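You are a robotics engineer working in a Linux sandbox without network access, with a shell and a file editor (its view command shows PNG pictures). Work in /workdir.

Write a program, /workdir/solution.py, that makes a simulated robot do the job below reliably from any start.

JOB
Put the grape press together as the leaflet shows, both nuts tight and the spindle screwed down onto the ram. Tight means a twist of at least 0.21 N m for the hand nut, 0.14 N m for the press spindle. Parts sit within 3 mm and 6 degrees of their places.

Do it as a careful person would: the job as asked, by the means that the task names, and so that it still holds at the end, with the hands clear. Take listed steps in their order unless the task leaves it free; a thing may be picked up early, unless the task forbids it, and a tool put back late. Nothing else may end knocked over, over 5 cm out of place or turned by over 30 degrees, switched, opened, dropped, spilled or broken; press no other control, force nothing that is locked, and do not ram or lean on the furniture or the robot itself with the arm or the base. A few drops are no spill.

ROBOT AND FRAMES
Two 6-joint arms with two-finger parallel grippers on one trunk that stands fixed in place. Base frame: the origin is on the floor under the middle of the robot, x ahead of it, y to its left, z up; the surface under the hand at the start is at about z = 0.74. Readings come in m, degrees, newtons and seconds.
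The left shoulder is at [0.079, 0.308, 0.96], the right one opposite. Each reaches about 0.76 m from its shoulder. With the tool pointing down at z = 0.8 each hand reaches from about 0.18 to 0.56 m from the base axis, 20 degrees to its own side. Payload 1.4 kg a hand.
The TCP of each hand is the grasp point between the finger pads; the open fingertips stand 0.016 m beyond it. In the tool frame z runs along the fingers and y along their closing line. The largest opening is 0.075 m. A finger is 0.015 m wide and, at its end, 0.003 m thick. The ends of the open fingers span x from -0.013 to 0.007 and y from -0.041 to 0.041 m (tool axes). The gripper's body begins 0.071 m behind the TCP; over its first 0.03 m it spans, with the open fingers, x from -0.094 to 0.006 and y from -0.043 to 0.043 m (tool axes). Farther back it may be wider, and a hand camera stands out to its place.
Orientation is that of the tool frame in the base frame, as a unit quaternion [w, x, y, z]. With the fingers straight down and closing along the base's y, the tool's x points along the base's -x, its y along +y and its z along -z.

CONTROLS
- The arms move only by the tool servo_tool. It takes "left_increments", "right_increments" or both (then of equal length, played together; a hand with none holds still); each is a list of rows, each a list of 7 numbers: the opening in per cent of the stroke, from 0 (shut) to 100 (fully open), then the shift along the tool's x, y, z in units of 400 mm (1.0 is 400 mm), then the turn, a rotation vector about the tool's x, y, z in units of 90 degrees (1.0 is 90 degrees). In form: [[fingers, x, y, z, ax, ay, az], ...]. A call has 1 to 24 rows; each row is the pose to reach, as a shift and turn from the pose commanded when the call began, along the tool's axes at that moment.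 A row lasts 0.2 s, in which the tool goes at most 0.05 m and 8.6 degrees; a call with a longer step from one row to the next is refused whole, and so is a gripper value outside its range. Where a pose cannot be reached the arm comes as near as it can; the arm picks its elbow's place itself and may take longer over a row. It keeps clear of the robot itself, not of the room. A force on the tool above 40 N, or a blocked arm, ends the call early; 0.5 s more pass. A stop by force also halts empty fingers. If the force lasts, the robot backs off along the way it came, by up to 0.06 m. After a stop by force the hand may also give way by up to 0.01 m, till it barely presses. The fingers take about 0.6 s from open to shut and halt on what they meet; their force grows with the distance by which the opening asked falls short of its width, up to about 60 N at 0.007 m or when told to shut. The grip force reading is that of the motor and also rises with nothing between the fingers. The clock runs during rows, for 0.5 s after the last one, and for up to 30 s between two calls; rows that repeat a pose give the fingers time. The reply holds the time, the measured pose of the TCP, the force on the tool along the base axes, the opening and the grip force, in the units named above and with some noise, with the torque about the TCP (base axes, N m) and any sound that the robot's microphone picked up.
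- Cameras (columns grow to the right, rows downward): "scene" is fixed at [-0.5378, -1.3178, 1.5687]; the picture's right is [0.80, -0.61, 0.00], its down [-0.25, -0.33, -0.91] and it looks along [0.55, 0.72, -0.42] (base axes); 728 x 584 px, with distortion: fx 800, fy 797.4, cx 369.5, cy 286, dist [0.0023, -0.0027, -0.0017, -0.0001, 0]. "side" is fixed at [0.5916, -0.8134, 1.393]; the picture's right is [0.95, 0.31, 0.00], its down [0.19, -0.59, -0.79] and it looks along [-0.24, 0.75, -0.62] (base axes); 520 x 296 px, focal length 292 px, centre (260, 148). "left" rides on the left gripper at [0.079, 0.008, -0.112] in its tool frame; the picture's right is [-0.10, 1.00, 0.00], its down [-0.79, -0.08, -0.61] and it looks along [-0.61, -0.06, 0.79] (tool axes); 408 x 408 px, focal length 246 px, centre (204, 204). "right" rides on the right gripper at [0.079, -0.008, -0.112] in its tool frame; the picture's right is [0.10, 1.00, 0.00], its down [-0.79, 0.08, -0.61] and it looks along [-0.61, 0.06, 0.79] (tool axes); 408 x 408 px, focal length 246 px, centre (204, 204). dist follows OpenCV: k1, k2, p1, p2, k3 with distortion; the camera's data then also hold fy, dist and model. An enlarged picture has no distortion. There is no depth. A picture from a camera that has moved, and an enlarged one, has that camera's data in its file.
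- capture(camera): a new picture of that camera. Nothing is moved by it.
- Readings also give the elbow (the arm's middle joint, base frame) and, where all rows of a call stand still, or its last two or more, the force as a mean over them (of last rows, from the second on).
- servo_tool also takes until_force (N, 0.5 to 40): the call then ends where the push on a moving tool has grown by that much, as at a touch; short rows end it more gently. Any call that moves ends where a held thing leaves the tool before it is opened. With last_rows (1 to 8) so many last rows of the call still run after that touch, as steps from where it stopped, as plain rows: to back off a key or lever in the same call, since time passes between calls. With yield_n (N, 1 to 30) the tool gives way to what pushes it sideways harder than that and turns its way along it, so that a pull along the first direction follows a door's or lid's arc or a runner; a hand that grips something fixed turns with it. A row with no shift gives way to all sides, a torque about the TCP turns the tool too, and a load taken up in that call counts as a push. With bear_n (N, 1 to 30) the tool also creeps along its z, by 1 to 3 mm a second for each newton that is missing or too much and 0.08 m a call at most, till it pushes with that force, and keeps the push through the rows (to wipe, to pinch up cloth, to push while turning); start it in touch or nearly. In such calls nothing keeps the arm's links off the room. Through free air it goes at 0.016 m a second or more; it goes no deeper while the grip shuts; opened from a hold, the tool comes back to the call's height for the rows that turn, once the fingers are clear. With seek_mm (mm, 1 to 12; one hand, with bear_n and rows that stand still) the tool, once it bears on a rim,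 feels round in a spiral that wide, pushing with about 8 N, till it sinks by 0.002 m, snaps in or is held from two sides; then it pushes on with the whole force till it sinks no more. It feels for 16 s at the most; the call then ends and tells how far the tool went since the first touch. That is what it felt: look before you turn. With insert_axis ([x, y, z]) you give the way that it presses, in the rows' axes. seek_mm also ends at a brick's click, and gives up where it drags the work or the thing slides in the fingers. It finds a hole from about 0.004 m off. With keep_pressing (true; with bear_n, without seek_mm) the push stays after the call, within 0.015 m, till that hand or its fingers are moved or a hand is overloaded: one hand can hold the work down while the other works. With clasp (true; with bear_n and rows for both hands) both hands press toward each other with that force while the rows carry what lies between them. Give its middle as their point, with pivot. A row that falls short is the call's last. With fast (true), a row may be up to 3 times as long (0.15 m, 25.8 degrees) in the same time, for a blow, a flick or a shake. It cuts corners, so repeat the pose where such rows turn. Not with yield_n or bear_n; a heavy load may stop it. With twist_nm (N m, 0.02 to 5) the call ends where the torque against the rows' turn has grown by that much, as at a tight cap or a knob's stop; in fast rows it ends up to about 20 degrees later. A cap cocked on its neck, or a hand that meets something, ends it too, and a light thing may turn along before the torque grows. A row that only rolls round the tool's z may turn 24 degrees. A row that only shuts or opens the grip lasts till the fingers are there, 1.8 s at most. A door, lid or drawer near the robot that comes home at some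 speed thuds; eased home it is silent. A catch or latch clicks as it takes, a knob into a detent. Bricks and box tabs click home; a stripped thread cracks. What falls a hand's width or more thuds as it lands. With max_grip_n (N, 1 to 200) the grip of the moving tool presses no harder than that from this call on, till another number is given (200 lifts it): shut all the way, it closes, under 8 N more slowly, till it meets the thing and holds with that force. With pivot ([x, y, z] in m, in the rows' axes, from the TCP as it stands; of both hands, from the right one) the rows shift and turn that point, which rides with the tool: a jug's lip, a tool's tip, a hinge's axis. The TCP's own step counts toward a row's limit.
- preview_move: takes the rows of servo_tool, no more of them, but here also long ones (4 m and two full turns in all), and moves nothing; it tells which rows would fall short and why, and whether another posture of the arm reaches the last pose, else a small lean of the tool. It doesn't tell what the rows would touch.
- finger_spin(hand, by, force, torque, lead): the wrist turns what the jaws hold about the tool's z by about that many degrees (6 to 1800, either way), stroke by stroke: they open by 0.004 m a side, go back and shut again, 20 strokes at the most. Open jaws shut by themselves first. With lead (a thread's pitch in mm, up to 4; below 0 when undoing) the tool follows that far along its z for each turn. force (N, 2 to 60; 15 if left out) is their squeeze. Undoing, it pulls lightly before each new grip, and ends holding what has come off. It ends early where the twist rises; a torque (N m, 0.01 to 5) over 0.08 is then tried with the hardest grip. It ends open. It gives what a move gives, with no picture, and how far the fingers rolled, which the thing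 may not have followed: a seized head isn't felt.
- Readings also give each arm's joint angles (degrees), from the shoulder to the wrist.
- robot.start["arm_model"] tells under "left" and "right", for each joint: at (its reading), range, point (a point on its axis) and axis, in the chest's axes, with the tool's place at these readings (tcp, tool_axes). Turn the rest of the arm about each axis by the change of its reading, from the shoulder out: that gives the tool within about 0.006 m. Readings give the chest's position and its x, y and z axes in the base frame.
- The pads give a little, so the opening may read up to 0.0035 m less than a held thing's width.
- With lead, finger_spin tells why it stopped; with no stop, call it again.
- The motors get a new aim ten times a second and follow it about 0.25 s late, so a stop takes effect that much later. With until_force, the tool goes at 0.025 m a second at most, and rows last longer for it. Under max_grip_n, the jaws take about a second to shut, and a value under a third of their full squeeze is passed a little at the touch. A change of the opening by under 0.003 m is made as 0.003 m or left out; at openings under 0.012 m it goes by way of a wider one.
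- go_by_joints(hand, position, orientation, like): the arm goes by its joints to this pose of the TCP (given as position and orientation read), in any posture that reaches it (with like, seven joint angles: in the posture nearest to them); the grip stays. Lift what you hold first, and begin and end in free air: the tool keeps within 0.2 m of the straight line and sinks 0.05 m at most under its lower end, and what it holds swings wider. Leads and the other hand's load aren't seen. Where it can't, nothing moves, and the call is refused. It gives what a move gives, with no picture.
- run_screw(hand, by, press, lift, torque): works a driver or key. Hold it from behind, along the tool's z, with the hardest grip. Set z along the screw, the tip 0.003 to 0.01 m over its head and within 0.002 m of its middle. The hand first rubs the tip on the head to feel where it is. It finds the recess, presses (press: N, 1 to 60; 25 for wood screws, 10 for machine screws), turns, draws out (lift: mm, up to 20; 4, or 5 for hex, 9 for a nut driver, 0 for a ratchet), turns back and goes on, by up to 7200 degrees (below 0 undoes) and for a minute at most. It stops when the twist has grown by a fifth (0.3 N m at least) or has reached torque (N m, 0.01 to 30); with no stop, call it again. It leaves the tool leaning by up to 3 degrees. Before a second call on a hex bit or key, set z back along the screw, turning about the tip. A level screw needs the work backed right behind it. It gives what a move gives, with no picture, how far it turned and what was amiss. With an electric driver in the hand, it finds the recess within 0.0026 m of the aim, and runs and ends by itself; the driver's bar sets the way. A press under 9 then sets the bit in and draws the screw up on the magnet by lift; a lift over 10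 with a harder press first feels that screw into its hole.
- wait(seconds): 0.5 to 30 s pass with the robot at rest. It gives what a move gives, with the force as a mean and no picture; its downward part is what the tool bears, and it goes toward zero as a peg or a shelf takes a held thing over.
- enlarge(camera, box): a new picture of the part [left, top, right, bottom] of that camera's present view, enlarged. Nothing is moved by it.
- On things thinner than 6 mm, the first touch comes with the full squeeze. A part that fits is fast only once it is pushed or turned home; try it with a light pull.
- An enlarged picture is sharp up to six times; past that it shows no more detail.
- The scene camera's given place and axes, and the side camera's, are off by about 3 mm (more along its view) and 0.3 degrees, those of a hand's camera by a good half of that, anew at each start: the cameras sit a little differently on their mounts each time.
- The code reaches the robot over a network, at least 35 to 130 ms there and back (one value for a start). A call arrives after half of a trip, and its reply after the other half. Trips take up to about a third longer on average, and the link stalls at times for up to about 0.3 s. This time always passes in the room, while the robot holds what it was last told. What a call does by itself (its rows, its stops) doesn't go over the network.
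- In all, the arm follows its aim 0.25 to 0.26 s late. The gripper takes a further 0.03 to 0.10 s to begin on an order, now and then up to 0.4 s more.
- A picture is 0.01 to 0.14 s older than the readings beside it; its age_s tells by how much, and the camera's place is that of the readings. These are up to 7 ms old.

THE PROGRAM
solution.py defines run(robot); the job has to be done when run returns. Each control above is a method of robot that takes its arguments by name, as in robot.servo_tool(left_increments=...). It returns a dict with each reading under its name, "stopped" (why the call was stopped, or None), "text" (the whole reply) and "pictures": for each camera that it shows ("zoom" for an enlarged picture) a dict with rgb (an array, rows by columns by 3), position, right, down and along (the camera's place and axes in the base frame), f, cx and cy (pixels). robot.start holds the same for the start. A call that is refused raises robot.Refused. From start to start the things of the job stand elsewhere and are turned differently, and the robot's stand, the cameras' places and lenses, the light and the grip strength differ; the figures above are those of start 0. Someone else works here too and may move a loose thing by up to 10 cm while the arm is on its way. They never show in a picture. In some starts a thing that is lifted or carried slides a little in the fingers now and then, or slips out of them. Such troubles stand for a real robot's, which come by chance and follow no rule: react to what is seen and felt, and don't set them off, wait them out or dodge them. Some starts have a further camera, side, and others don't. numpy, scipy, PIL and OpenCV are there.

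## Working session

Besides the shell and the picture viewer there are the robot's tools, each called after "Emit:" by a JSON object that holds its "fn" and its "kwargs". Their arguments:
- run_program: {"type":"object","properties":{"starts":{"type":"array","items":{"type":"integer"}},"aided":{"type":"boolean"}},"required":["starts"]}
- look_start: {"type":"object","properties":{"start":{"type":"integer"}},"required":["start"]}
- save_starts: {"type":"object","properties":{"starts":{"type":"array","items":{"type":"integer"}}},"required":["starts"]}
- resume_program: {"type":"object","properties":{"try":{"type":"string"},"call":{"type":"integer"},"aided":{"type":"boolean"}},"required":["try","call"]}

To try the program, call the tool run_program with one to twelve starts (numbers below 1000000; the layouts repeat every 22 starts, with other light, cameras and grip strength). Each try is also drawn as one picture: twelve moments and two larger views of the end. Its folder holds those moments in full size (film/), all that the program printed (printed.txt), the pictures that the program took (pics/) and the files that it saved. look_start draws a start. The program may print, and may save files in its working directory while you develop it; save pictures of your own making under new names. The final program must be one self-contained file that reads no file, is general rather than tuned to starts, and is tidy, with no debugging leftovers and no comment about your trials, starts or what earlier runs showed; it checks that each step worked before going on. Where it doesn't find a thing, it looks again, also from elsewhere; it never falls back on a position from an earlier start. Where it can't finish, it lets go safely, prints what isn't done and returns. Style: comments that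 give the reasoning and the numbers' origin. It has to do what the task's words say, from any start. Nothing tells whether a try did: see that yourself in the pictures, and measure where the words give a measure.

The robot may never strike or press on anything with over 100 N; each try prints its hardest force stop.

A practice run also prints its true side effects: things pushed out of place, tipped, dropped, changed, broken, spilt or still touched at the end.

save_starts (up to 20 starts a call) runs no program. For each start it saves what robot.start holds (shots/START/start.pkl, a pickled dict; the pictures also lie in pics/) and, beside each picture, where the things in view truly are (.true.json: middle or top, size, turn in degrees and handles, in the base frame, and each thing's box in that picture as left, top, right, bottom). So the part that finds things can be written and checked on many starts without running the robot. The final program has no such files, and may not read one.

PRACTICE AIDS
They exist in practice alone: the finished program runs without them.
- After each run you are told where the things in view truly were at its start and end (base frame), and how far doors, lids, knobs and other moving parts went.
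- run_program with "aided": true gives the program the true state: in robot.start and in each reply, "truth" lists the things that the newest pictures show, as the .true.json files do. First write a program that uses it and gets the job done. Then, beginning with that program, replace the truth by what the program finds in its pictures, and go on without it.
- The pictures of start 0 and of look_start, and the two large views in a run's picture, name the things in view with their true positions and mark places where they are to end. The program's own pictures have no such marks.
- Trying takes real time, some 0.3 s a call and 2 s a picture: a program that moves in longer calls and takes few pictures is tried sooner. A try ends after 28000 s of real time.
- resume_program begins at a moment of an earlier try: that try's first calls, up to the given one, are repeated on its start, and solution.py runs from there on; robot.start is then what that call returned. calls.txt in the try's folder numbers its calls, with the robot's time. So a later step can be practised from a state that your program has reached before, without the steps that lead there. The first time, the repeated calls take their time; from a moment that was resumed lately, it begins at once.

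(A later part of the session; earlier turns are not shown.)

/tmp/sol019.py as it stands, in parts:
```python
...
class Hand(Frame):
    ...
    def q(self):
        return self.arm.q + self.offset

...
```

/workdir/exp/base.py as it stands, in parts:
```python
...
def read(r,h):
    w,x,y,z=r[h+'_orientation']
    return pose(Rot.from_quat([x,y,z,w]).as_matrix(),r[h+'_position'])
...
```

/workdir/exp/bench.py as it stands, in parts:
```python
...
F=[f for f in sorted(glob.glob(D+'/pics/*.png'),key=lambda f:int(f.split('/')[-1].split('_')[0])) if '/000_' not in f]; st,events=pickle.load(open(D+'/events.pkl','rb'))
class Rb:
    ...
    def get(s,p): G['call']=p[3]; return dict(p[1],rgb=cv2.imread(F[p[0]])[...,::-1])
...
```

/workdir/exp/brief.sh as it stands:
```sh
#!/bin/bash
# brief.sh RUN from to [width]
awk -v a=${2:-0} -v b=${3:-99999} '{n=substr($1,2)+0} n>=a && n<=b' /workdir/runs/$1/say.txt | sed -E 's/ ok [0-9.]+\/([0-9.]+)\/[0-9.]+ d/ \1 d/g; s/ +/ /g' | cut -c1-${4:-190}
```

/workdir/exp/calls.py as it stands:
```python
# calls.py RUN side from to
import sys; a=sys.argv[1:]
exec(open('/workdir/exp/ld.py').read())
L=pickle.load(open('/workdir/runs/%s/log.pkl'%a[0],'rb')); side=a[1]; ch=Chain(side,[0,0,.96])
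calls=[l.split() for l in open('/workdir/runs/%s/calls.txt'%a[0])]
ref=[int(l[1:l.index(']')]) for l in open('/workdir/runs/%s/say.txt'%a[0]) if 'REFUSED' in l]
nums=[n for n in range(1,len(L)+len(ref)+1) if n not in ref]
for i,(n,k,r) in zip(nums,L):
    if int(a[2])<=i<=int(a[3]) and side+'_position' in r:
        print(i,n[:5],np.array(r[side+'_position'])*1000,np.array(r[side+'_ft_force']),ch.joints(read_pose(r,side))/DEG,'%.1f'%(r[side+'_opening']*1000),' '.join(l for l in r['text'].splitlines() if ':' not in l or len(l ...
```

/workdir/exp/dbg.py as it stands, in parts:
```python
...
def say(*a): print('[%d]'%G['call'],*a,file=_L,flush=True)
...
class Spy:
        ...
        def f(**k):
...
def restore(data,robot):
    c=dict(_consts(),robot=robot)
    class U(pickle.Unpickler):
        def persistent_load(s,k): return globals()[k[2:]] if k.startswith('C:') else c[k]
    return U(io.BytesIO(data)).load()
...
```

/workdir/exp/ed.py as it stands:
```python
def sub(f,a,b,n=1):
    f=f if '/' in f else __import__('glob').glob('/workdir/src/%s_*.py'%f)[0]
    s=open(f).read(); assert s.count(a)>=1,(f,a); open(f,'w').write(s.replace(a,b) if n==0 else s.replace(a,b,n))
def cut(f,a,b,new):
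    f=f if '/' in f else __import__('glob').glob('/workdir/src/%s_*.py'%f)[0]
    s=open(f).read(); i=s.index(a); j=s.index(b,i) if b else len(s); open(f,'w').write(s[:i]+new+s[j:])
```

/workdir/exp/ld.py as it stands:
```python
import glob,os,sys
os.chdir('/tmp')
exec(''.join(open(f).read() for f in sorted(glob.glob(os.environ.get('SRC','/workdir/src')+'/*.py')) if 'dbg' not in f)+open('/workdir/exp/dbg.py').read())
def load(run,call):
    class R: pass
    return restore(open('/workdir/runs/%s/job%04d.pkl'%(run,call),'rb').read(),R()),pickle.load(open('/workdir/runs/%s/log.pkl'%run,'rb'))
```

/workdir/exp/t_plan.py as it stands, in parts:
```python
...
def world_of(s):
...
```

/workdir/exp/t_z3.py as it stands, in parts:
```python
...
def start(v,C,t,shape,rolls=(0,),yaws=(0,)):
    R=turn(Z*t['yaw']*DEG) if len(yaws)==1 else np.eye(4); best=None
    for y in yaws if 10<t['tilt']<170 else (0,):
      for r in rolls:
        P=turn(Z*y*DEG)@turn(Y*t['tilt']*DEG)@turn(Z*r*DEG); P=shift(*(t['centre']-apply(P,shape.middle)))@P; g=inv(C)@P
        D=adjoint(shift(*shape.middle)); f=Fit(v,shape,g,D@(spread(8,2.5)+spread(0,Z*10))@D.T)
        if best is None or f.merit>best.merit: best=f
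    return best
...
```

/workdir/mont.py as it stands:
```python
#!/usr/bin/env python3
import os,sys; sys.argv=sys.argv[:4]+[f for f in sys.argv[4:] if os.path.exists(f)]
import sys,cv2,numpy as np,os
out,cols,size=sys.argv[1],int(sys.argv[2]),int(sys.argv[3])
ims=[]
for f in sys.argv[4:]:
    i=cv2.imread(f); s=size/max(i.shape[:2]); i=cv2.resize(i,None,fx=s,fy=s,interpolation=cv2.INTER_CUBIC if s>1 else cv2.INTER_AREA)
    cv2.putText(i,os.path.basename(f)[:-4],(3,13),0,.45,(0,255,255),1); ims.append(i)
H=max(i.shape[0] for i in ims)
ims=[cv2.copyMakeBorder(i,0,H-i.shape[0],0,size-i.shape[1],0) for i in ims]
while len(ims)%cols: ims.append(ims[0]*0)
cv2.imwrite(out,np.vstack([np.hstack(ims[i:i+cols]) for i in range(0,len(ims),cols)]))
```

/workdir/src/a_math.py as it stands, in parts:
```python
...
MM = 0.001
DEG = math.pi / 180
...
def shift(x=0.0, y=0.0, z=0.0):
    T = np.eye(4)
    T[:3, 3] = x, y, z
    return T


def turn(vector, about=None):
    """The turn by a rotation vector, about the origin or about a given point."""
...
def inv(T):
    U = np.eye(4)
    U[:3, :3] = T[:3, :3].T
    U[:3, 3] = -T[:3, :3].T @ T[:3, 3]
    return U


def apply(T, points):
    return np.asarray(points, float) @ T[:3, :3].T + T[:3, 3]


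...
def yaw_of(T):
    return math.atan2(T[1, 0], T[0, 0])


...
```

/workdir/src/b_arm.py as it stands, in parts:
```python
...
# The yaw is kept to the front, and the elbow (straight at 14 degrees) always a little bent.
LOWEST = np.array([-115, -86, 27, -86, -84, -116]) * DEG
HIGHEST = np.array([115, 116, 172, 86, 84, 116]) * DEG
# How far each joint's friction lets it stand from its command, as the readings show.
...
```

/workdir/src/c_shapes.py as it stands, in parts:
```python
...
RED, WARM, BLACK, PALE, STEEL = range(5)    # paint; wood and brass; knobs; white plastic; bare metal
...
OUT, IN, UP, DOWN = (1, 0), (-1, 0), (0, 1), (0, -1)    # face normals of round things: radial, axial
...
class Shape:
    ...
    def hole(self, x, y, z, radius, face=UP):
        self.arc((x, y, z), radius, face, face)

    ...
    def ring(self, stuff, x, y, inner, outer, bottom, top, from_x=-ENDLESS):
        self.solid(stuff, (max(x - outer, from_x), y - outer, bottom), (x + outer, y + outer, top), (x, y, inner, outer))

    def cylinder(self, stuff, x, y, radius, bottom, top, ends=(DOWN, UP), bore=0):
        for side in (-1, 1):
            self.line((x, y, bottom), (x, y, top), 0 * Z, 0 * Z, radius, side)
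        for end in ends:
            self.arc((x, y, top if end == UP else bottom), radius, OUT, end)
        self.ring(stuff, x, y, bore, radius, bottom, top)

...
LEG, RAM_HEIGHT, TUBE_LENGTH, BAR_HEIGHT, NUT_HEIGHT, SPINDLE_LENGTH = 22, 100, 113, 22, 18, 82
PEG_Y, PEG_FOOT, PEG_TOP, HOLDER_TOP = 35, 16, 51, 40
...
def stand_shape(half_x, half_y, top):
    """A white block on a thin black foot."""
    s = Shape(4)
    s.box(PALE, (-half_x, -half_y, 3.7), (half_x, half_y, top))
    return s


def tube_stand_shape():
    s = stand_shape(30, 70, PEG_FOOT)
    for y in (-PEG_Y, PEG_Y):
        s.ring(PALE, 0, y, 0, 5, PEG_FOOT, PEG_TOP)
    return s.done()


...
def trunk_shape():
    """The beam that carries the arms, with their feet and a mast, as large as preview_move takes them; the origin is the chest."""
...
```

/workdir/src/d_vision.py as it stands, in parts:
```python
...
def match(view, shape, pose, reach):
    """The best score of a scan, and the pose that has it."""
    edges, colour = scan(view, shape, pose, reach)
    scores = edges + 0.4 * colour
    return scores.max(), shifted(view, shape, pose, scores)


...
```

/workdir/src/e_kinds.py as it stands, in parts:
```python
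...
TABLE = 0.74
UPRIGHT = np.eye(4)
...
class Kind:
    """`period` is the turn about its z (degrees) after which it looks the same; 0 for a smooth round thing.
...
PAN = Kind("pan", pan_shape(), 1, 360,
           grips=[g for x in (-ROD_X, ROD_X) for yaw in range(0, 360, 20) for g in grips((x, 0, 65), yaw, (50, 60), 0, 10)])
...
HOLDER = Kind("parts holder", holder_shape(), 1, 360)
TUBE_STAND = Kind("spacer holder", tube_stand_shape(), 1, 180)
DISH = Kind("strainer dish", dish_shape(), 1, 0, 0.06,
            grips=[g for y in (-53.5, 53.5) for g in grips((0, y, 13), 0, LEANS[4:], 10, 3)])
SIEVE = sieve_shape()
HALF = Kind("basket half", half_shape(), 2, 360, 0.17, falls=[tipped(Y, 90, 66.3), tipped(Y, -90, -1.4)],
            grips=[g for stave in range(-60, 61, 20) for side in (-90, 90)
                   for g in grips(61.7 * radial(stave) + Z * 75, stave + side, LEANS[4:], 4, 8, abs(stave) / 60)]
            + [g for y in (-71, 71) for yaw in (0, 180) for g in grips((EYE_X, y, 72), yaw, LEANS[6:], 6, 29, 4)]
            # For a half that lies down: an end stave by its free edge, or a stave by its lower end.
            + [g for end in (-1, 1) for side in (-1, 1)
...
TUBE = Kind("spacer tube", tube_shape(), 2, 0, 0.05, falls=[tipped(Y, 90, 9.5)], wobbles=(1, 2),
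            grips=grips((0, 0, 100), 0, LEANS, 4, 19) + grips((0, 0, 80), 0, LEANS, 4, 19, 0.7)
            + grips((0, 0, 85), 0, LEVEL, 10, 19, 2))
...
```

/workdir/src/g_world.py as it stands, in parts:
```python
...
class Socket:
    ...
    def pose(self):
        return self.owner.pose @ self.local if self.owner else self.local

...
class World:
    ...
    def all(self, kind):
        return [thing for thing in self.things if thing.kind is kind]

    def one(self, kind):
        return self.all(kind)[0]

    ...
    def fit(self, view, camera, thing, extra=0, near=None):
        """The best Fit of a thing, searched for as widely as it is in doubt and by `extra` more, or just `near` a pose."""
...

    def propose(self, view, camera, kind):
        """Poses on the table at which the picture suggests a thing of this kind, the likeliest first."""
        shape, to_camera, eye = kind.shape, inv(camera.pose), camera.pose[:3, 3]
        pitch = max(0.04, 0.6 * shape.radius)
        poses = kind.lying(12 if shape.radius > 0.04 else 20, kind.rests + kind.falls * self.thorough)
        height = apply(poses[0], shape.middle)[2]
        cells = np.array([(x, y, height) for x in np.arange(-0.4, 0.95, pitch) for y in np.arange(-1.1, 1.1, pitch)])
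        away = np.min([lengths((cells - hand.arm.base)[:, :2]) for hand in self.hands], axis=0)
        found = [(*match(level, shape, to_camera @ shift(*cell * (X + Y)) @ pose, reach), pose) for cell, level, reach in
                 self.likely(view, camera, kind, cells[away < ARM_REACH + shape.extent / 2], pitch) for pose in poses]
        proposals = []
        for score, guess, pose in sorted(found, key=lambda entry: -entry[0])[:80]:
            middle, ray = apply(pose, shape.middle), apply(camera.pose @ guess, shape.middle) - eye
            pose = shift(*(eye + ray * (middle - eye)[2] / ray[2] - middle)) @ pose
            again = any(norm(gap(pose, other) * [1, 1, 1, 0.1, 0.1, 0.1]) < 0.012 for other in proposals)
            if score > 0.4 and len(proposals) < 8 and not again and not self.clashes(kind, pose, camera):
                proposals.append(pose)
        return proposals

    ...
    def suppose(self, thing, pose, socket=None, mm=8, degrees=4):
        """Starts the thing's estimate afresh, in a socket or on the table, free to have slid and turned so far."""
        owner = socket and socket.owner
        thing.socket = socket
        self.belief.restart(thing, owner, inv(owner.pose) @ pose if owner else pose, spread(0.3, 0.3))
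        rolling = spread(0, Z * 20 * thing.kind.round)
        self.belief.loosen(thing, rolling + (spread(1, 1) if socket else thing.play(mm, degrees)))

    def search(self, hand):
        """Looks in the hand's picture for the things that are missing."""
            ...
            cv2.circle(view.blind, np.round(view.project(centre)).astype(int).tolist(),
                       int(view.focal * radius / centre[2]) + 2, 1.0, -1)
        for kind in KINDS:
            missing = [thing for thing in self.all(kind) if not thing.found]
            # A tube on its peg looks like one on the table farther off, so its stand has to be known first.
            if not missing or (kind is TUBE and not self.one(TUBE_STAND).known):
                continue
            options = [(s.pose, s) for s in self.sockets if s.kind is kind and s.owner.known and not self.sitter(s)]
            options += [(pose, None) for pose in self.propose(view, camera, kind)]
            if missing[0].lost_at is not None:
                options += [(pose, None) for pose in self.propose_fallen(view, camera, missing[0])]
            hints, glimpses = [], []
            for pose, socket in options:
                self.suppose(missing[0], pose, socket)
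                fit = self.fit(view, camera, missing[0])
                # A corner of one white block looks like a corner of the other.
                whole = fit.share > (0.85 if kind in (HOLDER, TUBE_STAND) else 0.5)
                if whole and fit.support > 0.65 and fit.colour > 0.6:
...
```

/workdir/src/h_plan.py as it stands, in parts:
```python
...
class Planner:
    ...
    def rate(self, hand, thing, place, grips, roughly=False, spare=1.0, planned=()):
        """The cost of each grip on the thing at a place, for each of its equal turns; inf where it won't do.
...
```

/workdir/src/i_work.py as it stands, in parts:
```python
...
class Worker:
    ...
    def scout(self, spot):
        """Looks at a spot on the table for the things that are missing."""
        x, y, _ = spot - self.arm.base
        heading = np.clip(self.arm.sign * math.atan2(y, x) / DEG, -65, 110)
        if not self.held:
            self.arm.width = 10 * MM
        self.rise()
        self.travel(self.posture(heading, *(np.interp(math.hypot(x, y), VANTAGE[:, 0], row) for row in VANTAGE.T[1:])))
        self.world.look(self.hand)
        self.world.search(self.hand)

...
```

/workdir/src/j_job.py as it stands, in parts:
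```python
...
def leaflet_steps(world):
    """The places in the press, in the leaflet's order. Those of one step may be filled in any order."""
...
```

```bash
cd /workdir; export OMP_NUM_THREADS=1 OPENBLAS_NUM_THREADS=1; cat /tmp/o1; pkill -f t_fall; python3 - <<'E'
exec(open('/workdir/exp/t_plan.py').read().split("if __name__")[0])
st=pickle.load(open('/workdir/shots/15/start.pkl','rb')); m=st['arm_model']
print(str(m['left'])[:700])
w=world_of(15); pl=Planner(w)
for t in w.all(TUBE): print(t.known,t.pose[:3,3],t.socket,[pl.rate(h,t,t.place,TUBE.grips,True).min() for h in w.hands],[pl.rate(h,t,t.place,TUBE.grips).min() for h in w.hands])
print(w.one(TUBE_STAND).known)
w=world_of(0); pl=Planner(w); th=w.all(HALF)[0]; h=w.hands[0]
for t in w.things: t.found=t is th
np.set_printoptions(precision=1,suppress=True,linewidth=200)
for name,rest in (('up',UPRIGHT),('trough',HALF.falls[0]),('arch',HALF.falls[1])):
  for yaw in (0,90,180):
    P=shift(0.42,0.3,TABLE)@turn(Z*yaw*DEG)@rest; w.suppose(th,P)
    c=pl.rate(h,th,th.place,HALF.grips)[:,0]; print(name,yaw,'top',np.isfinite(c[:126]).sum(),'eye',np.isfinite(c[126:154]).sum(),'edge',{i:round(float(x),1) for i,x in enumerate(c[154:182]) if x<99},'bot',{i:round(float(x),1) for i,x in enumerate(c[182:]) if x<99})
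E
exp/brief.sh 028_start15 76 240 140 | grep -E "confirm|SURVEY" | grep -E "True|SURVEY|spacer|leaflet" | cut -c1-130 | head -40
```

```text
0 83s FAIL(594,212,y-104) FAIL(524,261,y-32) FAIL(566,254,y11) | FAIL(612,224,y49) FAIL(645,281,y177 take) FAIL(575,238,y135 take) |
{'at': [-20.64, 14.29, 0.0, 92.27, 73.3, 90.39, -20.48], 'range': [[-148.0, 173.0], [-88.0, 118.0], [0.0, 0.0], [2.0, 175.0], [-88.0, 88.0], [2.0, 178.0], [-118.0, 118.0]], 'point': [[0.06, 0.3, -0.0409], [0.0787, 0.307, 0.0], [0.0787, 0.307, 0.0], [0.1397, 0.33, 0.2558], [0.3755, 0.4188, 0.2435], [0.4126, 0.4328, 0.1696], [0.3756, 0.4192, 0.1342]], 'axis': [[0.0, 0.0, -1.0], [-0.3525, 0.9358, 0.0], [0.0, 0.0, 0.0], [-0.3525, 0.9358, 0.0], [-0.3525, 0.9358, 0.0], [0.9358, 0.3525, 0.0025], [0.0, -0.0072, 1.0]], 'slides': [False, False, False, False, False, False, False], 'tcp': [0.3316, 0.42, 0.0032], 'tool_axes': [[-1.0, -0.0028, 0.0], [-0.0028, 1.0, 0.0072], [0.0, 0.0072, -1.0]]}
True [-0.08  0.57  0.76] <__main__.Socket object at 0x7f0052f87a10> [np.float64(0.5092753074741941), np.float64(inf)] [np.float64(0.5092753074741941), np.float64(inf)]
True [-0.05  0.63  0.76] <__main__.Socket object at 0x7f00528ea0d0> [np.float64(0.0056679271876858076), np.float64(inf)] [np.float64(0.0056679271876858076), np.float64(inf)]
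True
up 0 top 52 eye 14 edge {} bot {}
up 90 top 43 eye 15 edge {} bot {}
up 180 top 50 eye 6 edge {} bot {}
trough 0 top 0 eye 0 edge {3: 3.7, 4: 3.9, 5: 4.0, 6: 4.2, 24: 3.7, 25: 3.9, 26: 4.0, 27: 4.2} bot {}
trough 90 top 0 eye 6 edge {3: 4.0, 4: 4.1, 5: 4.3, 6: 5.5, 9: 6.5, 10: 6.5, 11: 6.8, 12: 7.3, 13: 8.2, 16: 6.0, 17: 6.4, 18: 6.8, 19: 7.1, 20: 7.2, 24: 3.7, 25: 3.9, 26: 4.1, 27: 6.3} bot {}
trough 180 top 0 eye 0 edge {8: 5.5, 9: 6.0, 10: 6.4, 11: 6.7, 15: 5.5, 16: 6.0, 17: 6.4, 18: 6.7} bot {}
arch 0 top 0 eye 0 edge {} bot {}
arch 90 top 0 eye 0 edge {} bot {}
arch 180 top 0 eye 0 edge {} bot {}
[87] confirm leaflet False 0.96/0.69/0.78 z 0.77/0.64 [332. 307. 874.] tilt 60 [-193.4 -372.6 0.6] 
[88] confirm strainer dish True 0.94/0.86/0.98 z 1.00/0.98 [ 92. 500. 749.] tilt 0 [ 0.4 -2.1 1. ] 
[89] confirm spacer holder False 1.00/0.87/0.90 z 0.62/0.80 [472. 703. 767.] tilt 0 [537.7 104.3 2.3] 
[90] confirm spacer holder False 1.00/0.73/0.97 z 0.58/0.91 [705. 718. 768.] tilt 0 [771.1 119. 3.1] 
[94] confirm basket half True 1.00/0.88/0.99 z 0.95/0.95 [177. 813. 784.] tilt 1 [ 5.8 -1.2 2.1] 
[95] confirm spacer holder False 1.00/0.67/0.99 z 0.43/0.99 [-267. 601. 767.] tilt 0 [-201.2 1.8 2.3] 
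[99] confirm spacer holder False 0.90/0.72/0.98 z 0.50/0.90 [373. 769. 767.] tilt 0 [439.1 170.3 2.4] 
[103] confirm leaflet False 0.97/0.87/0.99 z 0.63/0.99 [532. 666. 874.] tilt 60 [ 6.8 -14. 1.5] 
[104] confirm spacer holder False 1.00/0.66/0.93 z 0.50/0.90 [661. 521. 767.] tilt 0 None 
[108] confirm leaflet False 1.00/0.98/0.99 z 0.40/0.99 [553. 673. 873.] tilt 60 [28.2 -7.3 -0.2] 
[109] confirm spacer holder False 1.00/0.67/0.97 z 0.66/0.88 [738. 655. 766.] tilt 0 None 
[119] confirm leaflet False 0.73/0.91/0.76 z 0.77/0.76 [ 333. -115. 873.] tilt 60 None 
[123] confirm leaflet False 1.00/0.91/0.86 z 0.77/0.77 [279. 36. 874.] tilt 60 None 
[124] confirm leaflet False 0.97/0.66/0.82 z 0.54/0.82 [376. 252. 873.] tilt 60 None 
[125] confirm leaflet False 1.00/0.69/0.71 z 0.74/0.68 [293. 1. 874.] tilt 60 None 
[129] confirm leaflet False 1.00/0.71/0.65 z 0.51/0.46 [352. -46. 873.] tilt 60 None 
[143] confirm spacer holder False 1.00/0.69/0.83 z 0.29/0.89 [ 765. -156. 768.] tilt 0 [ 831.2 -754.8 3.3] 
[150] confirm leaflet False 1.00/0.99/0.99 z 0.71/0.99 [530. 661. 875.] tilt 60 None 
[151] confirm leaflet False 1.00/0.66/0.68 z 0.42/0.64 [676. 685. 873.] tilt 60 None 
[158] confirm spacer holder False 0.86/0.66/0.93 z 0.42/0.93 [314. 90. 767.] tilt 0 [ 380. -509.3 2.3] 
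[162] confirm leaflet False 0.92/0.66/0.82 z 0.55/0.77 [105. 116. 873.] tilt 60 None 
[166] confirm spacer holder False 0.96/0.67/0.99 z 0.57/0.99 [ 390. -179. 767.] tilt 0 [ 456. -777.6 2.5] 
[166] SURVEY missing ['leaflet', 'spacer holder', 'spacer tube', 'spacer tube']
[166] SURVEY missing ['leaflet', 'spacer holder', 'spacer tube', 'spacer tube']
[212] SURVEY missing ['leaflet', 'spacer holder', 'spacer tube', 'spacer tube']
```

```bash
cd /workdir; ls runs/028_start15/ov00[19]* | tr '\n' ' '; python3 exp/calls.py 028_start15 left 77 112 10 | cut -c1-120;  python3 mont.py mine/m.png 3 500 runs/028_start15/ov0017.jpg runs/028_start15/ov0048.jpg runs/028_start15/ov0092.jpg runs/028_start15/ov0095.jpg runs/028_start15/ov0097.jpg runs/028_start15/ov0150.jpg; sed -n '/def stand_shape/,/def fingers_shape/p' src/c_shapes.py
```

```text
runs/028_start15/ov0010.jpg runs/028_start15/ov0011.jpg runs/028_start15/ov0012.jpg runs/028_start15/ov0014.jpg runs/028_start15/ov0016.jpg runs/028_start15/ov0017.jpg runs/028_start15/ov0018.jpg runs/028_start15/ov0019.jpg runs/028_start15/ov0090.jpg runs/028_start15/ov0092.jpg runs/028_start15/ov0094.jpg runs/028_start15/ov0095.jpg runs/028_start15/ov0097.jpg runs/028_start15/ov0099.jpg 77 servo [ 149.2  479.2 1030.6] [-0.1 -0.1  0.1] [ 61.5 -13.6 104.   80.   -2.4   0.1] 9.7 
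80 servo [ 149.1  479.1 1030.5] [0.2 0.3 0.6] [ 61.5 -13.6 104.1  79.9  -2.4   0.1] 9.7 
83 servo [ 148.8  479.1 1030.5] [0.9 0.3 0.3] [ 61.6 -13.7 104.1  80.   -2.4   0.2] 9.7 
84 servo [ 136.2  516.8 1005.2] [-0.3 -1.8 -0.9] [69.5  0.5 98.4 81.1 -1.7 -0.2] 9.7 
91 servo [ -20.4  508.7 1007.7] [ 0.6  0.6 -0.3] [109.5  -1.1  99.3  81.4  -2.1  -0.1] 9.7 
96 servo [ 187.   637.3 1046.5] [ 0.2 -1.2 -1.3] [68.6 12.8 74.8 72.7 -1.3  0.9] 9.7 
100 servo [ 516.7  401.3 1054.1] [1.8 0.4 0.9] [11.8 39.7 33.8 81.6 -2.1 -0. ] 9.7 
105 servo [ 359.6  360.3 1029.2] [0.8 0.8 0.3] [10.4  6.6 85.5 75.6 -1.7  0.5] 9.7 
110 servo [ 471.8   86.1 1050. ] [-1.9  1.1 -1.9] [-28.2  38.   37.7  79.9  -2.   -0. ] 9.7 
def stand_shape(half_x, half_y, top):
    """A white block on a thin black foot."""
    s = Shape(4)
    s.box(PALE, (-half_x, -half_y, 3.7), (half_x, half_y, top))
    return s


def tube_stand_shape():
    s = stand_shape(30, 70, PEG_FOOT)
    for y in (-PEG_Y, PEG_Y):
        s.ring(PALE, 0, y, 0, 5, PEG_FOOT, PEG_TOP)
    return s.done()


def holder_shape():
    s = stand_shape(105, 27.5, HOLDER_TOP)
    for x, leg in itertools.product(STAPLE_HOLES, (-EYE_X, EYE_X)):
        s.hole(x + leg, 0, HOLDER_TOP, 4.1)
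    s.hole(SPINDLE_HOLE, 0, HOLDER_TOP, 7.1)
    return s.done()


def leaflet_shape():
    """An A3 board, y up its face, with a prop behind. It is known by its last drawing, a red square on white."""
    s = Shape(3)
    square = [(82, 21.5), (159, 21.5), (159, 79.5), (82, 79.5)]
    for start, end in zip(square, square[1:] + square[:1]):
        s.line((*start, 0), (*end, 0), Z, Z)
    s.marks += [(x, y, 0, RED) for x in (88, 96, 145, 153) for y in (27, 34, 67, 74)]
    s.marks += [(x, y, 0, PALE) for x in (60, 72, 169, 181) for y in range(20, 83, 6)]
    s.solid(PALE, (-210, 0, -5), (210, 297, 0))
    s.solid(PALE, (-90, 60, -110), (90, 220, -5))
    return s.done()


def fingers_shape(opening):
```

View /workdir/mine/m.png

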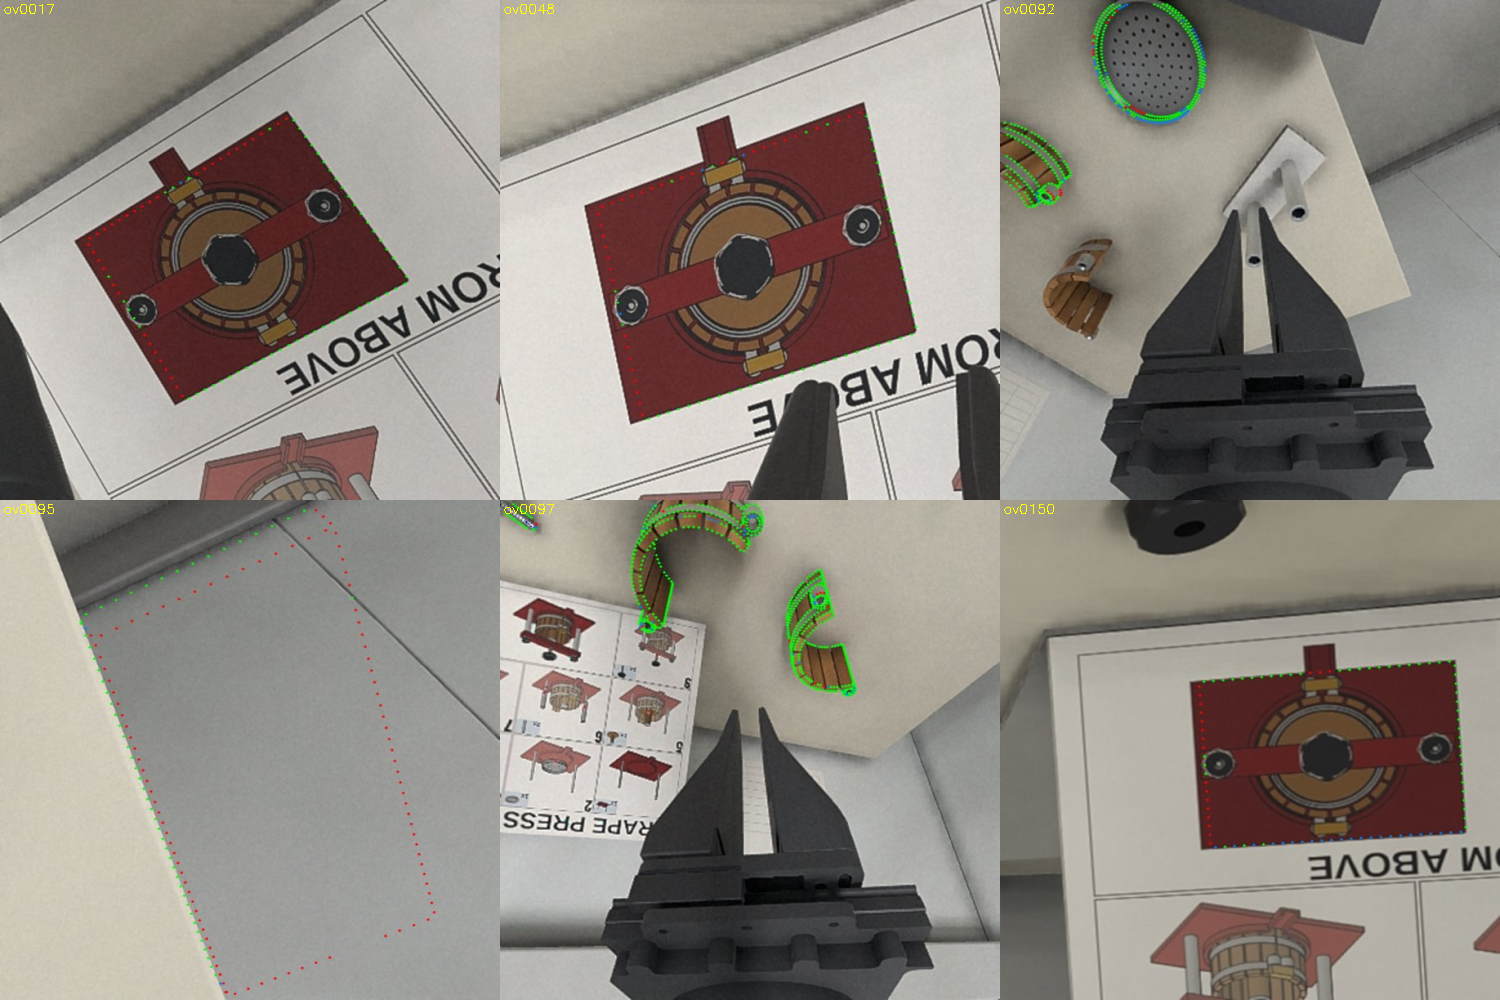

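```bash
cd /workdir; grep -h "confirm leaflet True" runs/02[5-8]*/say.txt | cut -c1-110 | awk '{print $5,$7,$8,$9,$10,$14,$15,$16,$17}' | tr '\n' ';'; echo; for d in runs/02[5-8]*; do echo -n "$(basename $d) $(grep -m1 'confirm spacer holder True' $d/say.txt | awk '{print $1,$6,$8}') $(grep -m1 SURVEY $d/say.txt | cut -c1-80); "; done; echo; cat exp/bench.py; sed -n '/^def scan/,$p' src/d_vision.py | head -80
```

```text
1.00/0.97/0.99 0.84/0.99 [797. 153. 873.]    ;1.00/0.90/0.99 0.82/0.99 [844. 138. 873.]    ;1.00/1.00/0.99 0.89/0.99 [821. 32. 874.]    ;1.00/0.92/0.99 0.79/0.99 [780. 195. 873.]    ;1.00/1.00/0.99 0.86/0.99 [732. -34. 873.]    ;1.00/1.00/0.99 0.78/0.99 [795. 11. 873.]    ;1.00/1.00/0.98 0.80/0.97 [685. 92. 874.]    ;1.00/1.00/0.99 0.82/0.99 [751. 90. 873.] 10.5 0.3]  ;1.00/0.89/0.99 0.80/0.99 [735. 181. 873.]    ;0.98/1.00/0.98 0.96/0.99 [666. 189. 873.]    ;0.79/1.00/0.98 0.97/0.99 [794. 26. 873.]    ;1.00/1.00/0.99 0.81/0.99 [784. -6. 873.] -9.5 -52.6 0.1] ;1.00/1.00/0.99 0.86/0.98 [ 814. -119. None   ;0.57/0.99/0.98 0.73/0.98 [758. 26. 873.]    ;1.00/1.00/0.99 0.98/0.99 [739. 161. 872.]    ;0.81/0.99/0.98 0.80/0.98 [ 833. -100. None   ;
025_start1 [46] 1.00/0.96/0.99 0.92/0.99 [62] SURVEY missing []; 025_start2 [47] 0.97/0.92/0.99 0.91/0.99 [71] SURVEY missing []; 025_start3 [55] 1.00/0.89/0.99 0.94/0.98 [57] SURVEY missing []; 025_start9 [53] 1.00/0.89/0.99 0.89/0.99 [55] SURVEY missing []; 026_start10 [53] 1.00/0.92/0.98 0.81/0.98 [67] SURVEY missing []; 026_start4 [47] 1.00/0.92/0.97 0.90/0.96 [63] SURVEY missing []; 026_start7 [46] 1.00/0.93/0.98 0.88/0.98 [61] SURVEY missing []; 026_start8 [41] 1.00/0.90/0.99 0.86/0.99 [43] SURVEY missing []; 027_start11 [44] 1.00/0.93/0.99 0.89/0.99 [46] SURVEY missing []; 027_start12 [50] 1.00/0.91/0.99 0.90/0.98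 [52] SURVEY missing []; 027_start13 [43] 1.00/0.92/0.98 0.89/0.98 [61] SURVEY missing []; 027_start14 [12] 1.00/0.92/0.99 0.89/0.99 [64] SURVEY missing []; 028_start15  [166] SURVEY missing ['leaflet', 'spacer holder', 'spacer tube', 'spacer tube']; 028_start16 [57] 0.96/0.94/0.98 0.90/0.98 [129] SURVEY missing []; 028_start17 [44] 1.00/0.93/0.99 0.91/0.99 [104] SURVEY missing []; 028_start36 [13] 1.00/0.91/0.99 0.90/0.99 [62] SURVEY missing []; 
# bench.py RUN [from to] : open-loop replay of the vision events of a run with the present sources
import sys,os,glob,pickle,json,time
run_name=[a for a in sys.argv[1:] if 'start' in a][0]; nums=[int(a) for a in sys.argv[1:] if a.isdigit()]; LO,HI=(nums+[0,99999][len(nums):])
D='/workdir/runs/'+run_name; O='/tmp/b_'+run_name; os.makedirs(O,exist_ok=True); os.chdir(O)
for f in glob.glob('ov*.jpg'): os.remove(f)
exec(''.join(open(f).read() for f in sorted(glob.glob('/workdir/src/*.py')))+open('/workdir/exp/dbg.py').read())
for a in sys.argv[1:]:
    if a.endswith('.py') and 'bench' not in a: exec(open('/workdir/'+a).read())
F=[f for f in sorted(glob.glob(D+'/pics/*.png'),key=lambda f:int(f.split('/')[-1].split('_')[0])) if '/000_' not in f]; st,events=pickle.load(open(D+'/events.pkl','rb'))
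class Rb:
    start=st
    def get(s,p): G['call']=p[3]; return dict(p[1],rgb=cv2.imread(F[p[0]])[...,::-1])
    def capture(s,camera):
        c=[p for p in s.pics if p[2] is None]; p=c[min(s.n,len(c)-1)]; s.n+=1; s.whole=s.get(p); return {'pictures':{camera:s.whole}}
    def enlarge(s,camera,box):
        c=[p for p in s.pics if p[2] is not None]; d=lambda p:np.abs(np.subtract(p[2],box)).max()
        if c and d(min(c,key=d))<(0.3 if s.name=='search' else 9)*(box[2]-box[0]): return {'pictures':{'zoom':s.get(min(c,key=d))}}
        p=s.whole; k=408/(box[2]-box[0]); im=cv2.resize(p['rgb'][box[1]:box[3],box[0]:box[2]],(408,408),interpolation=cv2.INTER_CUBIC)
        return {'pictures':{'zoom':dict(p,rgb=im,f=p['f']*k,cx=(p['cx']-box[0])*k,cy=(p['cy']-box[1])*k)}}
R=Rb(); job=None if os.environ.get('SNAP') else Job(R); G['inev']=1; t0=time.time(); first=0
snaps=sorted(f for f in glob.glob('/tmp/snap_%s_*.pkl'%run_name) if int(f[-8:-4])<=LO)
if snaps and LO: job=restore(open(snaps[-1],'rb').read(),R); first=int(snaps[-1][-8:-4]); G['job']=job
if os.environ.get('SNAP'): job=restore(open(D+'/job%04d.pkl'%int(os.environ['SNAP']),'rb').read(),R); G['job']=job; first=int(os.environ['SNAP'])
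for t in job.world.things: t.shape=t.kind.shape
w=job.world
def thing(c):
    cand=[t for t in w.all(KINDS[c[0]]) if t.known]
    if not cand: return None
    return min(cand,key=lambda t:norm(t.middle-c[1])-(t.held and c[2]))
def place(c):
    if c is None: return None
    if c[0]=='table': return Socket(None,KINDS[c[1]],c[2])
    if c[0]=='rack': return w.racks[c[1]]
    g=job.steps[c[1]][c[2]]; return g.start if c[0]=='start' else g
last=None
for e in events:
    if e['call']<first or e['call']>HI: continue
    if e['name']=='study' and not e['thing'][2] and last!='study' and last!='release' and not LO: snapshot(job,'/tmp/snap_%s_%04d.pkl'%(run_name,e['call']))
    last=e['name']
    if e['name']=='look' and not LO: snapshot(job,'/tmp/snap_%s_%04d.pkl'%(run_name,e['call']))
    if e['name']=='search' and all(t.known for t in w.things): continue
    for h,(q,read,o) in zip(w.hands,e['arms']): h.arm.q,h.arm.read,h.arm.opening=q,read,o
    R.pics,R.n,R.name=e['pics'],0,e['name']; G['call']=e['call']; G['truth']=e['truth']; hand=w.hands[e.get('side')=='right']
    t=thing(e['thing']) if 'thing' in e else 1
    if t is None: say('no thing',e['name'],KINDS[e['thing'][0]].name); continue
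    try:
        if e['name']=='look': w.look(hand)
        elif e['name']=='search': w.search(hand); say('search: missing',[t.kind.name for t in w.things if not t.known])
        elif e['name']=='study': job.workers[hand].study(t,place(e['place']))
        elif e['name']=='glance': job.workers[hand].glance(t,place(e['place']))
        elif e['name']=='bed': w.bed(t,place(e['place']))
        elif e['name']=='grasp': say('PICK',t.kind.name); w.grasp(hand,t,Grip(e['grip'],0))
        elif e['name']=='release': say('RELEASE',t.kind.name); w.release(t,place(e['place']))
    except Trouble: pass
flush_pic(); print('%.0f s'%(time.time()-t0))
def scan(view, shape, pose, reach, hidden=None):
    """How well edges and colours agree with the picture, for each shift of the shape across it."""
    eye = inv(pose)[:3, 3]
    outline = shape.outline(eye, most=220)
    few = np.arange(min(len(shape.skin), 110))
    few = few[~shape.hides(shape.skin[few], eye)]
    if hidden:
        outline, few = outline.only(~hidden(outline.lifted)), few[~hidden(shape.skin[few])]
    pixels, normals, spans = trace(view, pose, outline)
    slants = np.round(np.arctan2(normals[:, 1], normals[:, 0]) / math.pi * SLANTS).astype(int) % SLANTS
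    edges = view.windows(slants, pixels, spans / (spans.sum() + 1e-9), reach)
    spots, weights = view.project(apply(pose, shape.spots[few])), shape.telling(eye)[few]
    return edges, view.windows(SLANTS + shape.stuff[few], spots, weights / (weights.sum() + 1e-9), reach)


def shifted(view, shape, pose, scores):
    """The pose shifted across the picture to where the scores peak."""
    peak = np.array(np.unravel_index(scores.argmax(), scores.shape))[::-1] - len(scores) // 2
    return shift(*(peak * apply(pose, shape.middle)[2] / view.focal), 0) @ pose


def match(view, shape, pose, reach):
    """The best score of a scan, and the pose that has it."""
    edges, colour = scan(view, shape, pose, reach)
    scores = edges + 0.4 * colour
    return scores.max(), shifted(view, shape, pose, scores)


def climb(view, shape, pose):
    """Turns a pose and moves it in depth for as long as that makes it match better. Returns as `match` does."""
    score, pose = match(view, shape, pose, 3)
    for size in (1, 1, 0.5, 0.5):
        for axis in (*np.eye(3), *-np.eye(3)):
            middle = apply(pose, shape.middle)
            trials = [turn(axis * size * 9 * DEG, middle) @ pose] + [shift(*middle * axis[2] * size * 0.07) @ pose] * bool(axis[2])
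            score, pose = max([(score, pose)] + [match(view, shape, trial, 3) for trial in trials], key=lambda entry: entry[0])
    return score, pose


class Fit:
    """A shape's pose fitted to a picture, from a guess whose covariance is `doubt`, or from a better `start`.

    pose      in the camera's frame
    weight    what the picture alone says of it: the inverse covariance of a step along the shape's axes
    share     how much of the outline is in view, and pixels: how long that is
    support   how much of that lies on edges of the picture
    colour    how much of the surface in view has the right colour
    """

    def __init__(self, view, shape, guess, doubt, hidden=None, start=None, reach=None):
        depth = max(apply(guess, shape.middle)[2], 0.03)
        view = view.reduced(view.focal / depth / shape.finest)
        self.view, self.shape, self.pose = view, shape, guess if start is None else start
        self.guess, self.prior = guess, np.linalg.inv(doubt)
        self.hidden = (lambda points: hidden(apply(self.pose, points))) if hidden else None
        self.share = self.pixels = self.support = self.colour = 0.0
        self.scale = view.focal / depth
        about_middle = adjoint(shift(*-shape.middle))
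        across = guess[:2, :3] @ (about_middle @ doubt @ about_middle.T)[:3, :3] @ guess[:2, :3].T
        if self.draw_in(self.scale * (reach or math.sqrt(np.linalg.eigvalsh(across)[-1]))):
            spots, eye = view.project(apply(self.pose, shape.spots)), inv(self.pose)[:3, 3]
            seen = view.inside(spots) & ~shape.hides(shape.skin, eye)
            if hidden:
                seen &= ~self.hidden(shape.skin)
            weights, (x, y) = shape.telling(eye)[seen], np.round(spots[seen]).astype(int).T
            colours = [view.stuffs[stuff][j - 1:j + 2, i - 1:i + 2].max() for stuff, i, j in zip(shape.stuff[seen], x, y)]
            self.colour = (weights @ np.array(colours) + 0.7) / (weights.sum() + 1)

    @property
    def merit(self):
        return self.support + 0.5 * self.colour

    @property
    def sure(self):
        return self.support > 0.8 and self.colour > 0.7

    def draw_in(self, sigma):
        """Scans a reduced picture some `sigma` pixels round the pose, then refines it up to full size."""
        coarse = self.view.reduced(max(sigma / 6, min(sigma / 2, self.shape.radius * self.scale / 40)))
        sigma *= coarse.focal / self.view.focal
```

```bash
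cd /workdir; export OMP_NUM_THREADS=1 OPENBLAS_NUM_THREADS=1; cat > /tmp/t.py <<'E'
exec(open('/workdir/exp/ld.py').read())
import re
from scipy.optimize import least_squares
for d in sorted(glob.glob('/workdir/runs/02[5-8]*')):
    m=[int(re.match(r'\[(\d+)',l).group(1)) for l in open(d+'/say.txt') if re.search(r'confirm leaflet.* z 0\.[6-9]\d/0\.9[7-9]',l)][:2]
    st,EV=pickle.load(open(d+'/events.pkl','rb')); F=[f for f in sorted(glob.glob(d+'/pics/*.png'),key=lambda f:int(f.split('/')[-1].split('_')[0])) if '/000_' not in f]
    job=restore(open(sorted(glob.glob(d+'/job*.pkl'))[0],'rb').read(),type('R',(),{})())
    for c in m:
        e,p=[(e,p) for e in EV for p in e['pics'] if p[3]==c][0]; im=cv2.imread(F[p[0]]).astype(int); red=((im[...,2]>1.6*im[...,1])&(im[...,2]>1.6*im[...,0])).astype('u1')
        red=cv2.morphologyEx(cv2.morphologyEx(red,cv2.MORPH_OPEN,np.ones((3,3))),cv2.MORPH_CLOSE,np.ones((9,9))); cs=max(cv2.findContours(red,0,1)[0],key=cv2.contourArea)
        k=cv2.approxPolyN(cv2.convexHull(cs),4).reshape(-1,2).astype(float) if 0 else None
        mask=np.zeros_like(red); cv2.drawContours(mask,[cs],0,1,-1); mask=cv2.morphologyEx(mask,cv2.MORPH_OPEN,cv2.getStructuringElement(2,(41,41))); cs=max(cv2.findContours(mask,0,1)[0],key=len,default=None)
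        if cs is None: continue
        P=cs.reshape(-1,2).astype(float); h=job.world.hands[e['side']=='right']; h.arm.q=e['arms'][e['side']=='right'][0]; h.arm.read=e['arms'][e['side']=='right'][1]; C=job.world.cameras[h].pose; q=p[1]
        rays=np.c_[(P-[q['cx'],q['cy']]+.5)/q['f'],np.ones(len(P))]@C[:3,:3].T; mid=rays.mean(axis=0); o=C[:3,3]+mid*(0.7887-C[2,3])/mid[2]
        def res(x):
            T=shift(o[0]+x[0],o[1]+x[1],0.7887)@turn(Z*x[2])@turn(X*60*DEG); n=T[:3,2]; pts=apply(inv(T),C[:3,3]+rays*((T[:3,3]-C[:3,3])@n/(rays@n))[:,None])
            return np.maximum(np.abs(pts[:,0])-x[3]/2,np.abs(pts[:,1])-x[4]/2)/MM
        r=min((least_squares(res,[0,0,y*DEG,.079,.059],loss='cauchy',f_scale=.3,x_scale=[.01,.01,.1,.01,.01]) for y in (-130,-90,-40)),key=lambda r:r.cost)
        print(d[-11:],c,(r.x[3:]/MM).round(1),round(r.x[2]/DEG),'%.2f'%np.median(np.abs(r.fun)))
E
python3 /tmp/t.py 2>&1 | tail -22; cat > exp/x1.py <<'E'
_p=World.propose
def _pp(s,view,camera,kind):
    r=_p(s,view,camera,kind)
    if kind is TUBE_STAND:
        for p in r:
            t=s.one(kind); s.suppose(t,p); f=s.fit(view,camera,t); say(p[:3,3]/MM,round(yaw_of(p)/DEG),'%.2f %.2f %.2f'%(f.share,f.support,f.colour))
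    return r
World.propose=_pp
E
SNAP=166 ; python3 - <<'E'
s=open('/workdir/exp/bench.py').read()
s=s.replace("first=int(os.environ['SNAP'])","first=int(os.environ.get('FIRST',os.environ['SNAP']))")
s=s.replace("for t in job.world.things: t.shape=t.kind.shape","for t in job.world.things: t.shape=t.kind.shape; t.__dict__.setdefault('setbacks',[]); t.__dict__.setdefault('taken',None)\njob.world.trunk=trunk_shape(),job.world.trunk[1]")
open('/workdir/exp/bench.py','w').write(s)
E
SNAP=166 FIRST=91 python3 exp/bench.py 028_start15 91 93 exp/x1.py; cat /tmp/b_028_start15/say.txt | cut -c1-140
```

```text
/025_start1 28 [80.5 58.9] -86 0.12
/025_start2 71 [79.7 58.8] -91 0.10
/025_start3 26 [  0.  772.9] -94 0.00
/025_start3 34 [80.6 59.2] -94 0.12
/025_start9 28 [79.8 58.6] -91 0.10
026_start10 35 [  0.  751.7] -85 0.00
/026_start4 23 [80.4 58.7] -91 0.10
/026_start7 29 [78.5 58.2] -86 0.11
/026_start8 28 [79.7 58.5] -84 0.11
/026_start8 32 [  2.4 774.2] -88 0.00
027_start11 31 [80.3 59.1] -93 0.12
027_start12 25 [79.1 58.3] -85 0.11
027_start13 19 [81.5 59.4] -90 0.14
027_start13 554 [79.  58.5] -90 0.09
Traceback (most recent call last):
  File "/tmp/t.py", line 6, in <module>
    st,EV=pickle.load(open(d+'/events.pkl','rb')); F=[f for f in sorted(glob.glob(d+'/pics/*.png'),key=lambda f:int(f.split('/')[-1].split('_')[0])) if '/000_' not in f]
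                      ~~~~^^^^^^^^^^^^^^^^^^^^^^
FileNotFoundError: [Errno 2] No such file or directory: '/workdir/runs/027_start14/events.pkl'
3 s
[93] [-273.4  601.3  740. ] 48 1.00 0.66 0.99
[93] [-253.5  582.7  740. ] 48 1.00 0.67 0.97
[93] [-149.9  474.7  740. ] 48 0.94 0.57 0.99
[93] [-269.   545.6  740. ] 132 1.00 0.65 0.99
[93] [-174.9  502.1  740. ] 48 1.00 0.54 0.97
[93] [-261.7  601.4  740. ] 36 1.00 0.68 0.99
[93] [-319.2  650.3  740. ] 48 1.00 0.39 0.99
[93] [-107.9  528.   740. ] 48 1.00 0.48 0.99
[95]   confirm spacer holder False 1.00/0.68/0.99 z 0.44/0.99 [-270.  602.  768.] tilt 0 [-203.6    2.9    2.6] 
[95] search: missing ['leaflet', 'spacer holder', 'spacer tube', 'spacer tube']
```

```bash
cd /workdir; export OMP_NUM_THREADS=1 OPENBLAS_NUM_THREADS=1; python3 - <<'E'
exec(open('/workdir/exp/ed.py').read())
sub('c','[(82, 21.5), (159, 21.5), (159, 79.5), (82, 79.5)]','[(80.4, 20.9), (160.6, 20.9), (160.6, 80.1), (80.4, 80.1)]')
sub('c','''def tube_stand_shape():
    s = stand_shape(30, 70, PEG_FOOT)
    for y in (-PEG_Y, PEG_Y):
        s.ring(PALE, 0, y, 0, 5, PEG_FOOT, PEG_TOP)
''','''def tube_stand_shape(laden=False):
    s = stand_shape(30, 70, PEG_FOOT)
    for y in (-PEG_Y, PEG_Y):
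        s.ring(PALE, 0, y, 0, 5, PEG_FOOT, PEG_TOP)
        if laden:
            s.cylinder(STEEL, 0, y, 9.5, PEG_FOOT, PEG_FOOT + TUBE_LENGTH, ends=(UP,))
            s.hole(0, y, PEG_FOOT + TUBE_LENGTH, 6.7)
''')
sub('e','''TUBE_STAND = Kind("spacer holder", tube_stand_shape(), 1, 180)
''','''TUBE_STAND = Kind("spacer holder", tube_stand_shape(), 1, 180)
LADEN_STAND = tube_stand_shape(laden=True)      # white on a pale table, it is easier to spot by its tubes
''')
sub('g','''    def propose(self, view, camera, kind):
        """Poses on the table at which the picture suggests a thing of this kind, the likeliest first."""
        shape, to_camera, eye = kind.shape, inv(camera.pose), camera.pose[:3, 3]
''','''    def propose(self, view, camera, kind, shape):
        """Poses on the table at which the picture suggests a thing of this kind and shape, the likeliest first."""
        to_camera, eye = inv(camera.pose), camera.pose[:3, 3]
''')
sub('g','''            options += [(pose, None) for pose in self.propose(view, camera, kind)]
''','''            for shape in [kind.shape] + [LADEN_STAND] * (kind is TUBE_STAND):
                options += [(pose, None) for pose in self.propose(view, camera, kind, shape)]
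''')
sub('b','''LOWEST = np.array([-115, -86, 27, -86, -84, -116]) * DEG
HIGHEST = np.array([115, 116,''','''LOWEST = np.array([-135, -86, 27, -86, -84, -116]) * DEG
HIGHEST = np.array([135, 116,''')
sub('i','-65, 110)','-65, 125)')
sub('/workdir/exp/x1.py','def _pp(s,view,camera,kind):\n    r=_p(s,view,camera,kind)','def _pp(s,view,camera,kind,shape):\n    r=_p(s,view,camera,kind,shape)')
E
SNAP=166 FIRST=91 python3 exp/bench.py 028_start15 91 98 exp/x1.py; cat /tmp/b_028_start15/say.txt | cut -c1-140 | sed -n 9,30p;  SNAP=166 FIRST=13 python3 exp/bench.py 028_start15 13 16; grep leafl /tmp/b_028_start15/say.txt | cut -c1-140; python3 - <<'E'
exec(open('/workdir/exp/t_plan.py').read().split("if __name__")[0])
w=world_of(15); pl=Planner(w); st=leaflet_steps(w)
for step in st[:4]:
    for goal in step:
        th=[t for t in w.all(goal.kind) if t.root is not w.one(PAN)][0]; w.suppose(th,goal.pose,goal)
t=w.all(TUBE)[0]
for g in st[4]: print(g.pose[:3,3],[pl.rate(h,t,g,TUBE.grips,True).min() for h in w.hands],[pl.rate(h,t,g,TUBE.grips,spare=s).min() for h in w.hands for s in (1,.5)])
E
```

```text
12 s
[93] [-66.8 600.8 740. ] 156 0.93 0.86 0.99
[93] [-58.5 592.8 740. ] 144 0.93 0.79 0.99
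[93] [-108.9  580.9  740. ] 60 1.00 0.44 0.99
[93] [-109.4  574.2  740. ] 72 1.00 0.48 0.99
[93] [-108.   522.5  740. ] 48 1.00 0.49 0.99
[93] [-257.6  583.8  740. ] 48 1.00 0.67 0.97
[93] [-65.7 536.8 740. ] 24 1.00 0.32 0.99
[93] [-268.5  600.9  740. ] 48 1.00 0.66 0.99
[93]   confirm spacer holder False 0.93/0.86/0.99 z 0.66/0.99 [-66. 598. 768.] tilt 0 [-0.3 -1.2  2.6] WRONG
[95]   confirm spacer holder False 1.00/0.68/0.99 z 0.44/0.99 [-270.  602.  768.] tilt 0 [-203.5    2.9    2.7] 
[95] search: missing ['leaflet', 'spacer holder', 'spacer tube', 'spacer tube']
[98] [377.2 869.9 740. ] 132 1.00 0.38 0.98
[98] [287.1 703.1 740. ] 120 0.65 0.53 0.97
[98] [339.4 790.1 740. ] 156 1.00 0.45 0.98
[98] [376.4 774.8 740. ] 132 0.91 0.73 0.98
[98] [213.  733.6 740. ] 132 0.96 0.24 0.99
[98] [340.9 831.4 740. ] 132 1.00 0.31 0.99
[98] [338.2 786.1 740. ] 168 1.00 0.39 0.98
[98] [ -36.2 1099.2  740. ] 132 0.76 0.29 0.98
[98] [343.3 782.8 740. ] 156 1.00 0.47 0.98
[98] [331.4 763.9 740. ] 156 0.92 0.36 0.99
[98] [200.6 991.  740. ] 48 0.79 0.11 0.99
7 s
[17]   confirm leaflet True 1.00/1.00/0.99 z 0.98/0.99 [532. 667. 873.] tilt 60 None 
[0.34 0.4  0.75] [np.float64(0.2004359858131666), np.float64(3.501356842377806)] [np.float64(0.5870040673587932), np.float64(0.5870040673587932), np.float64(inf), np.float64(inf)]
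[0.19 0.27 0.75] [np.float64(0.8200429009191152), np.float64(0.506475118312733)] [np.float64(inf), np.float64(inf), np.float64(inf), np.float64(7.966185846186216)]
```

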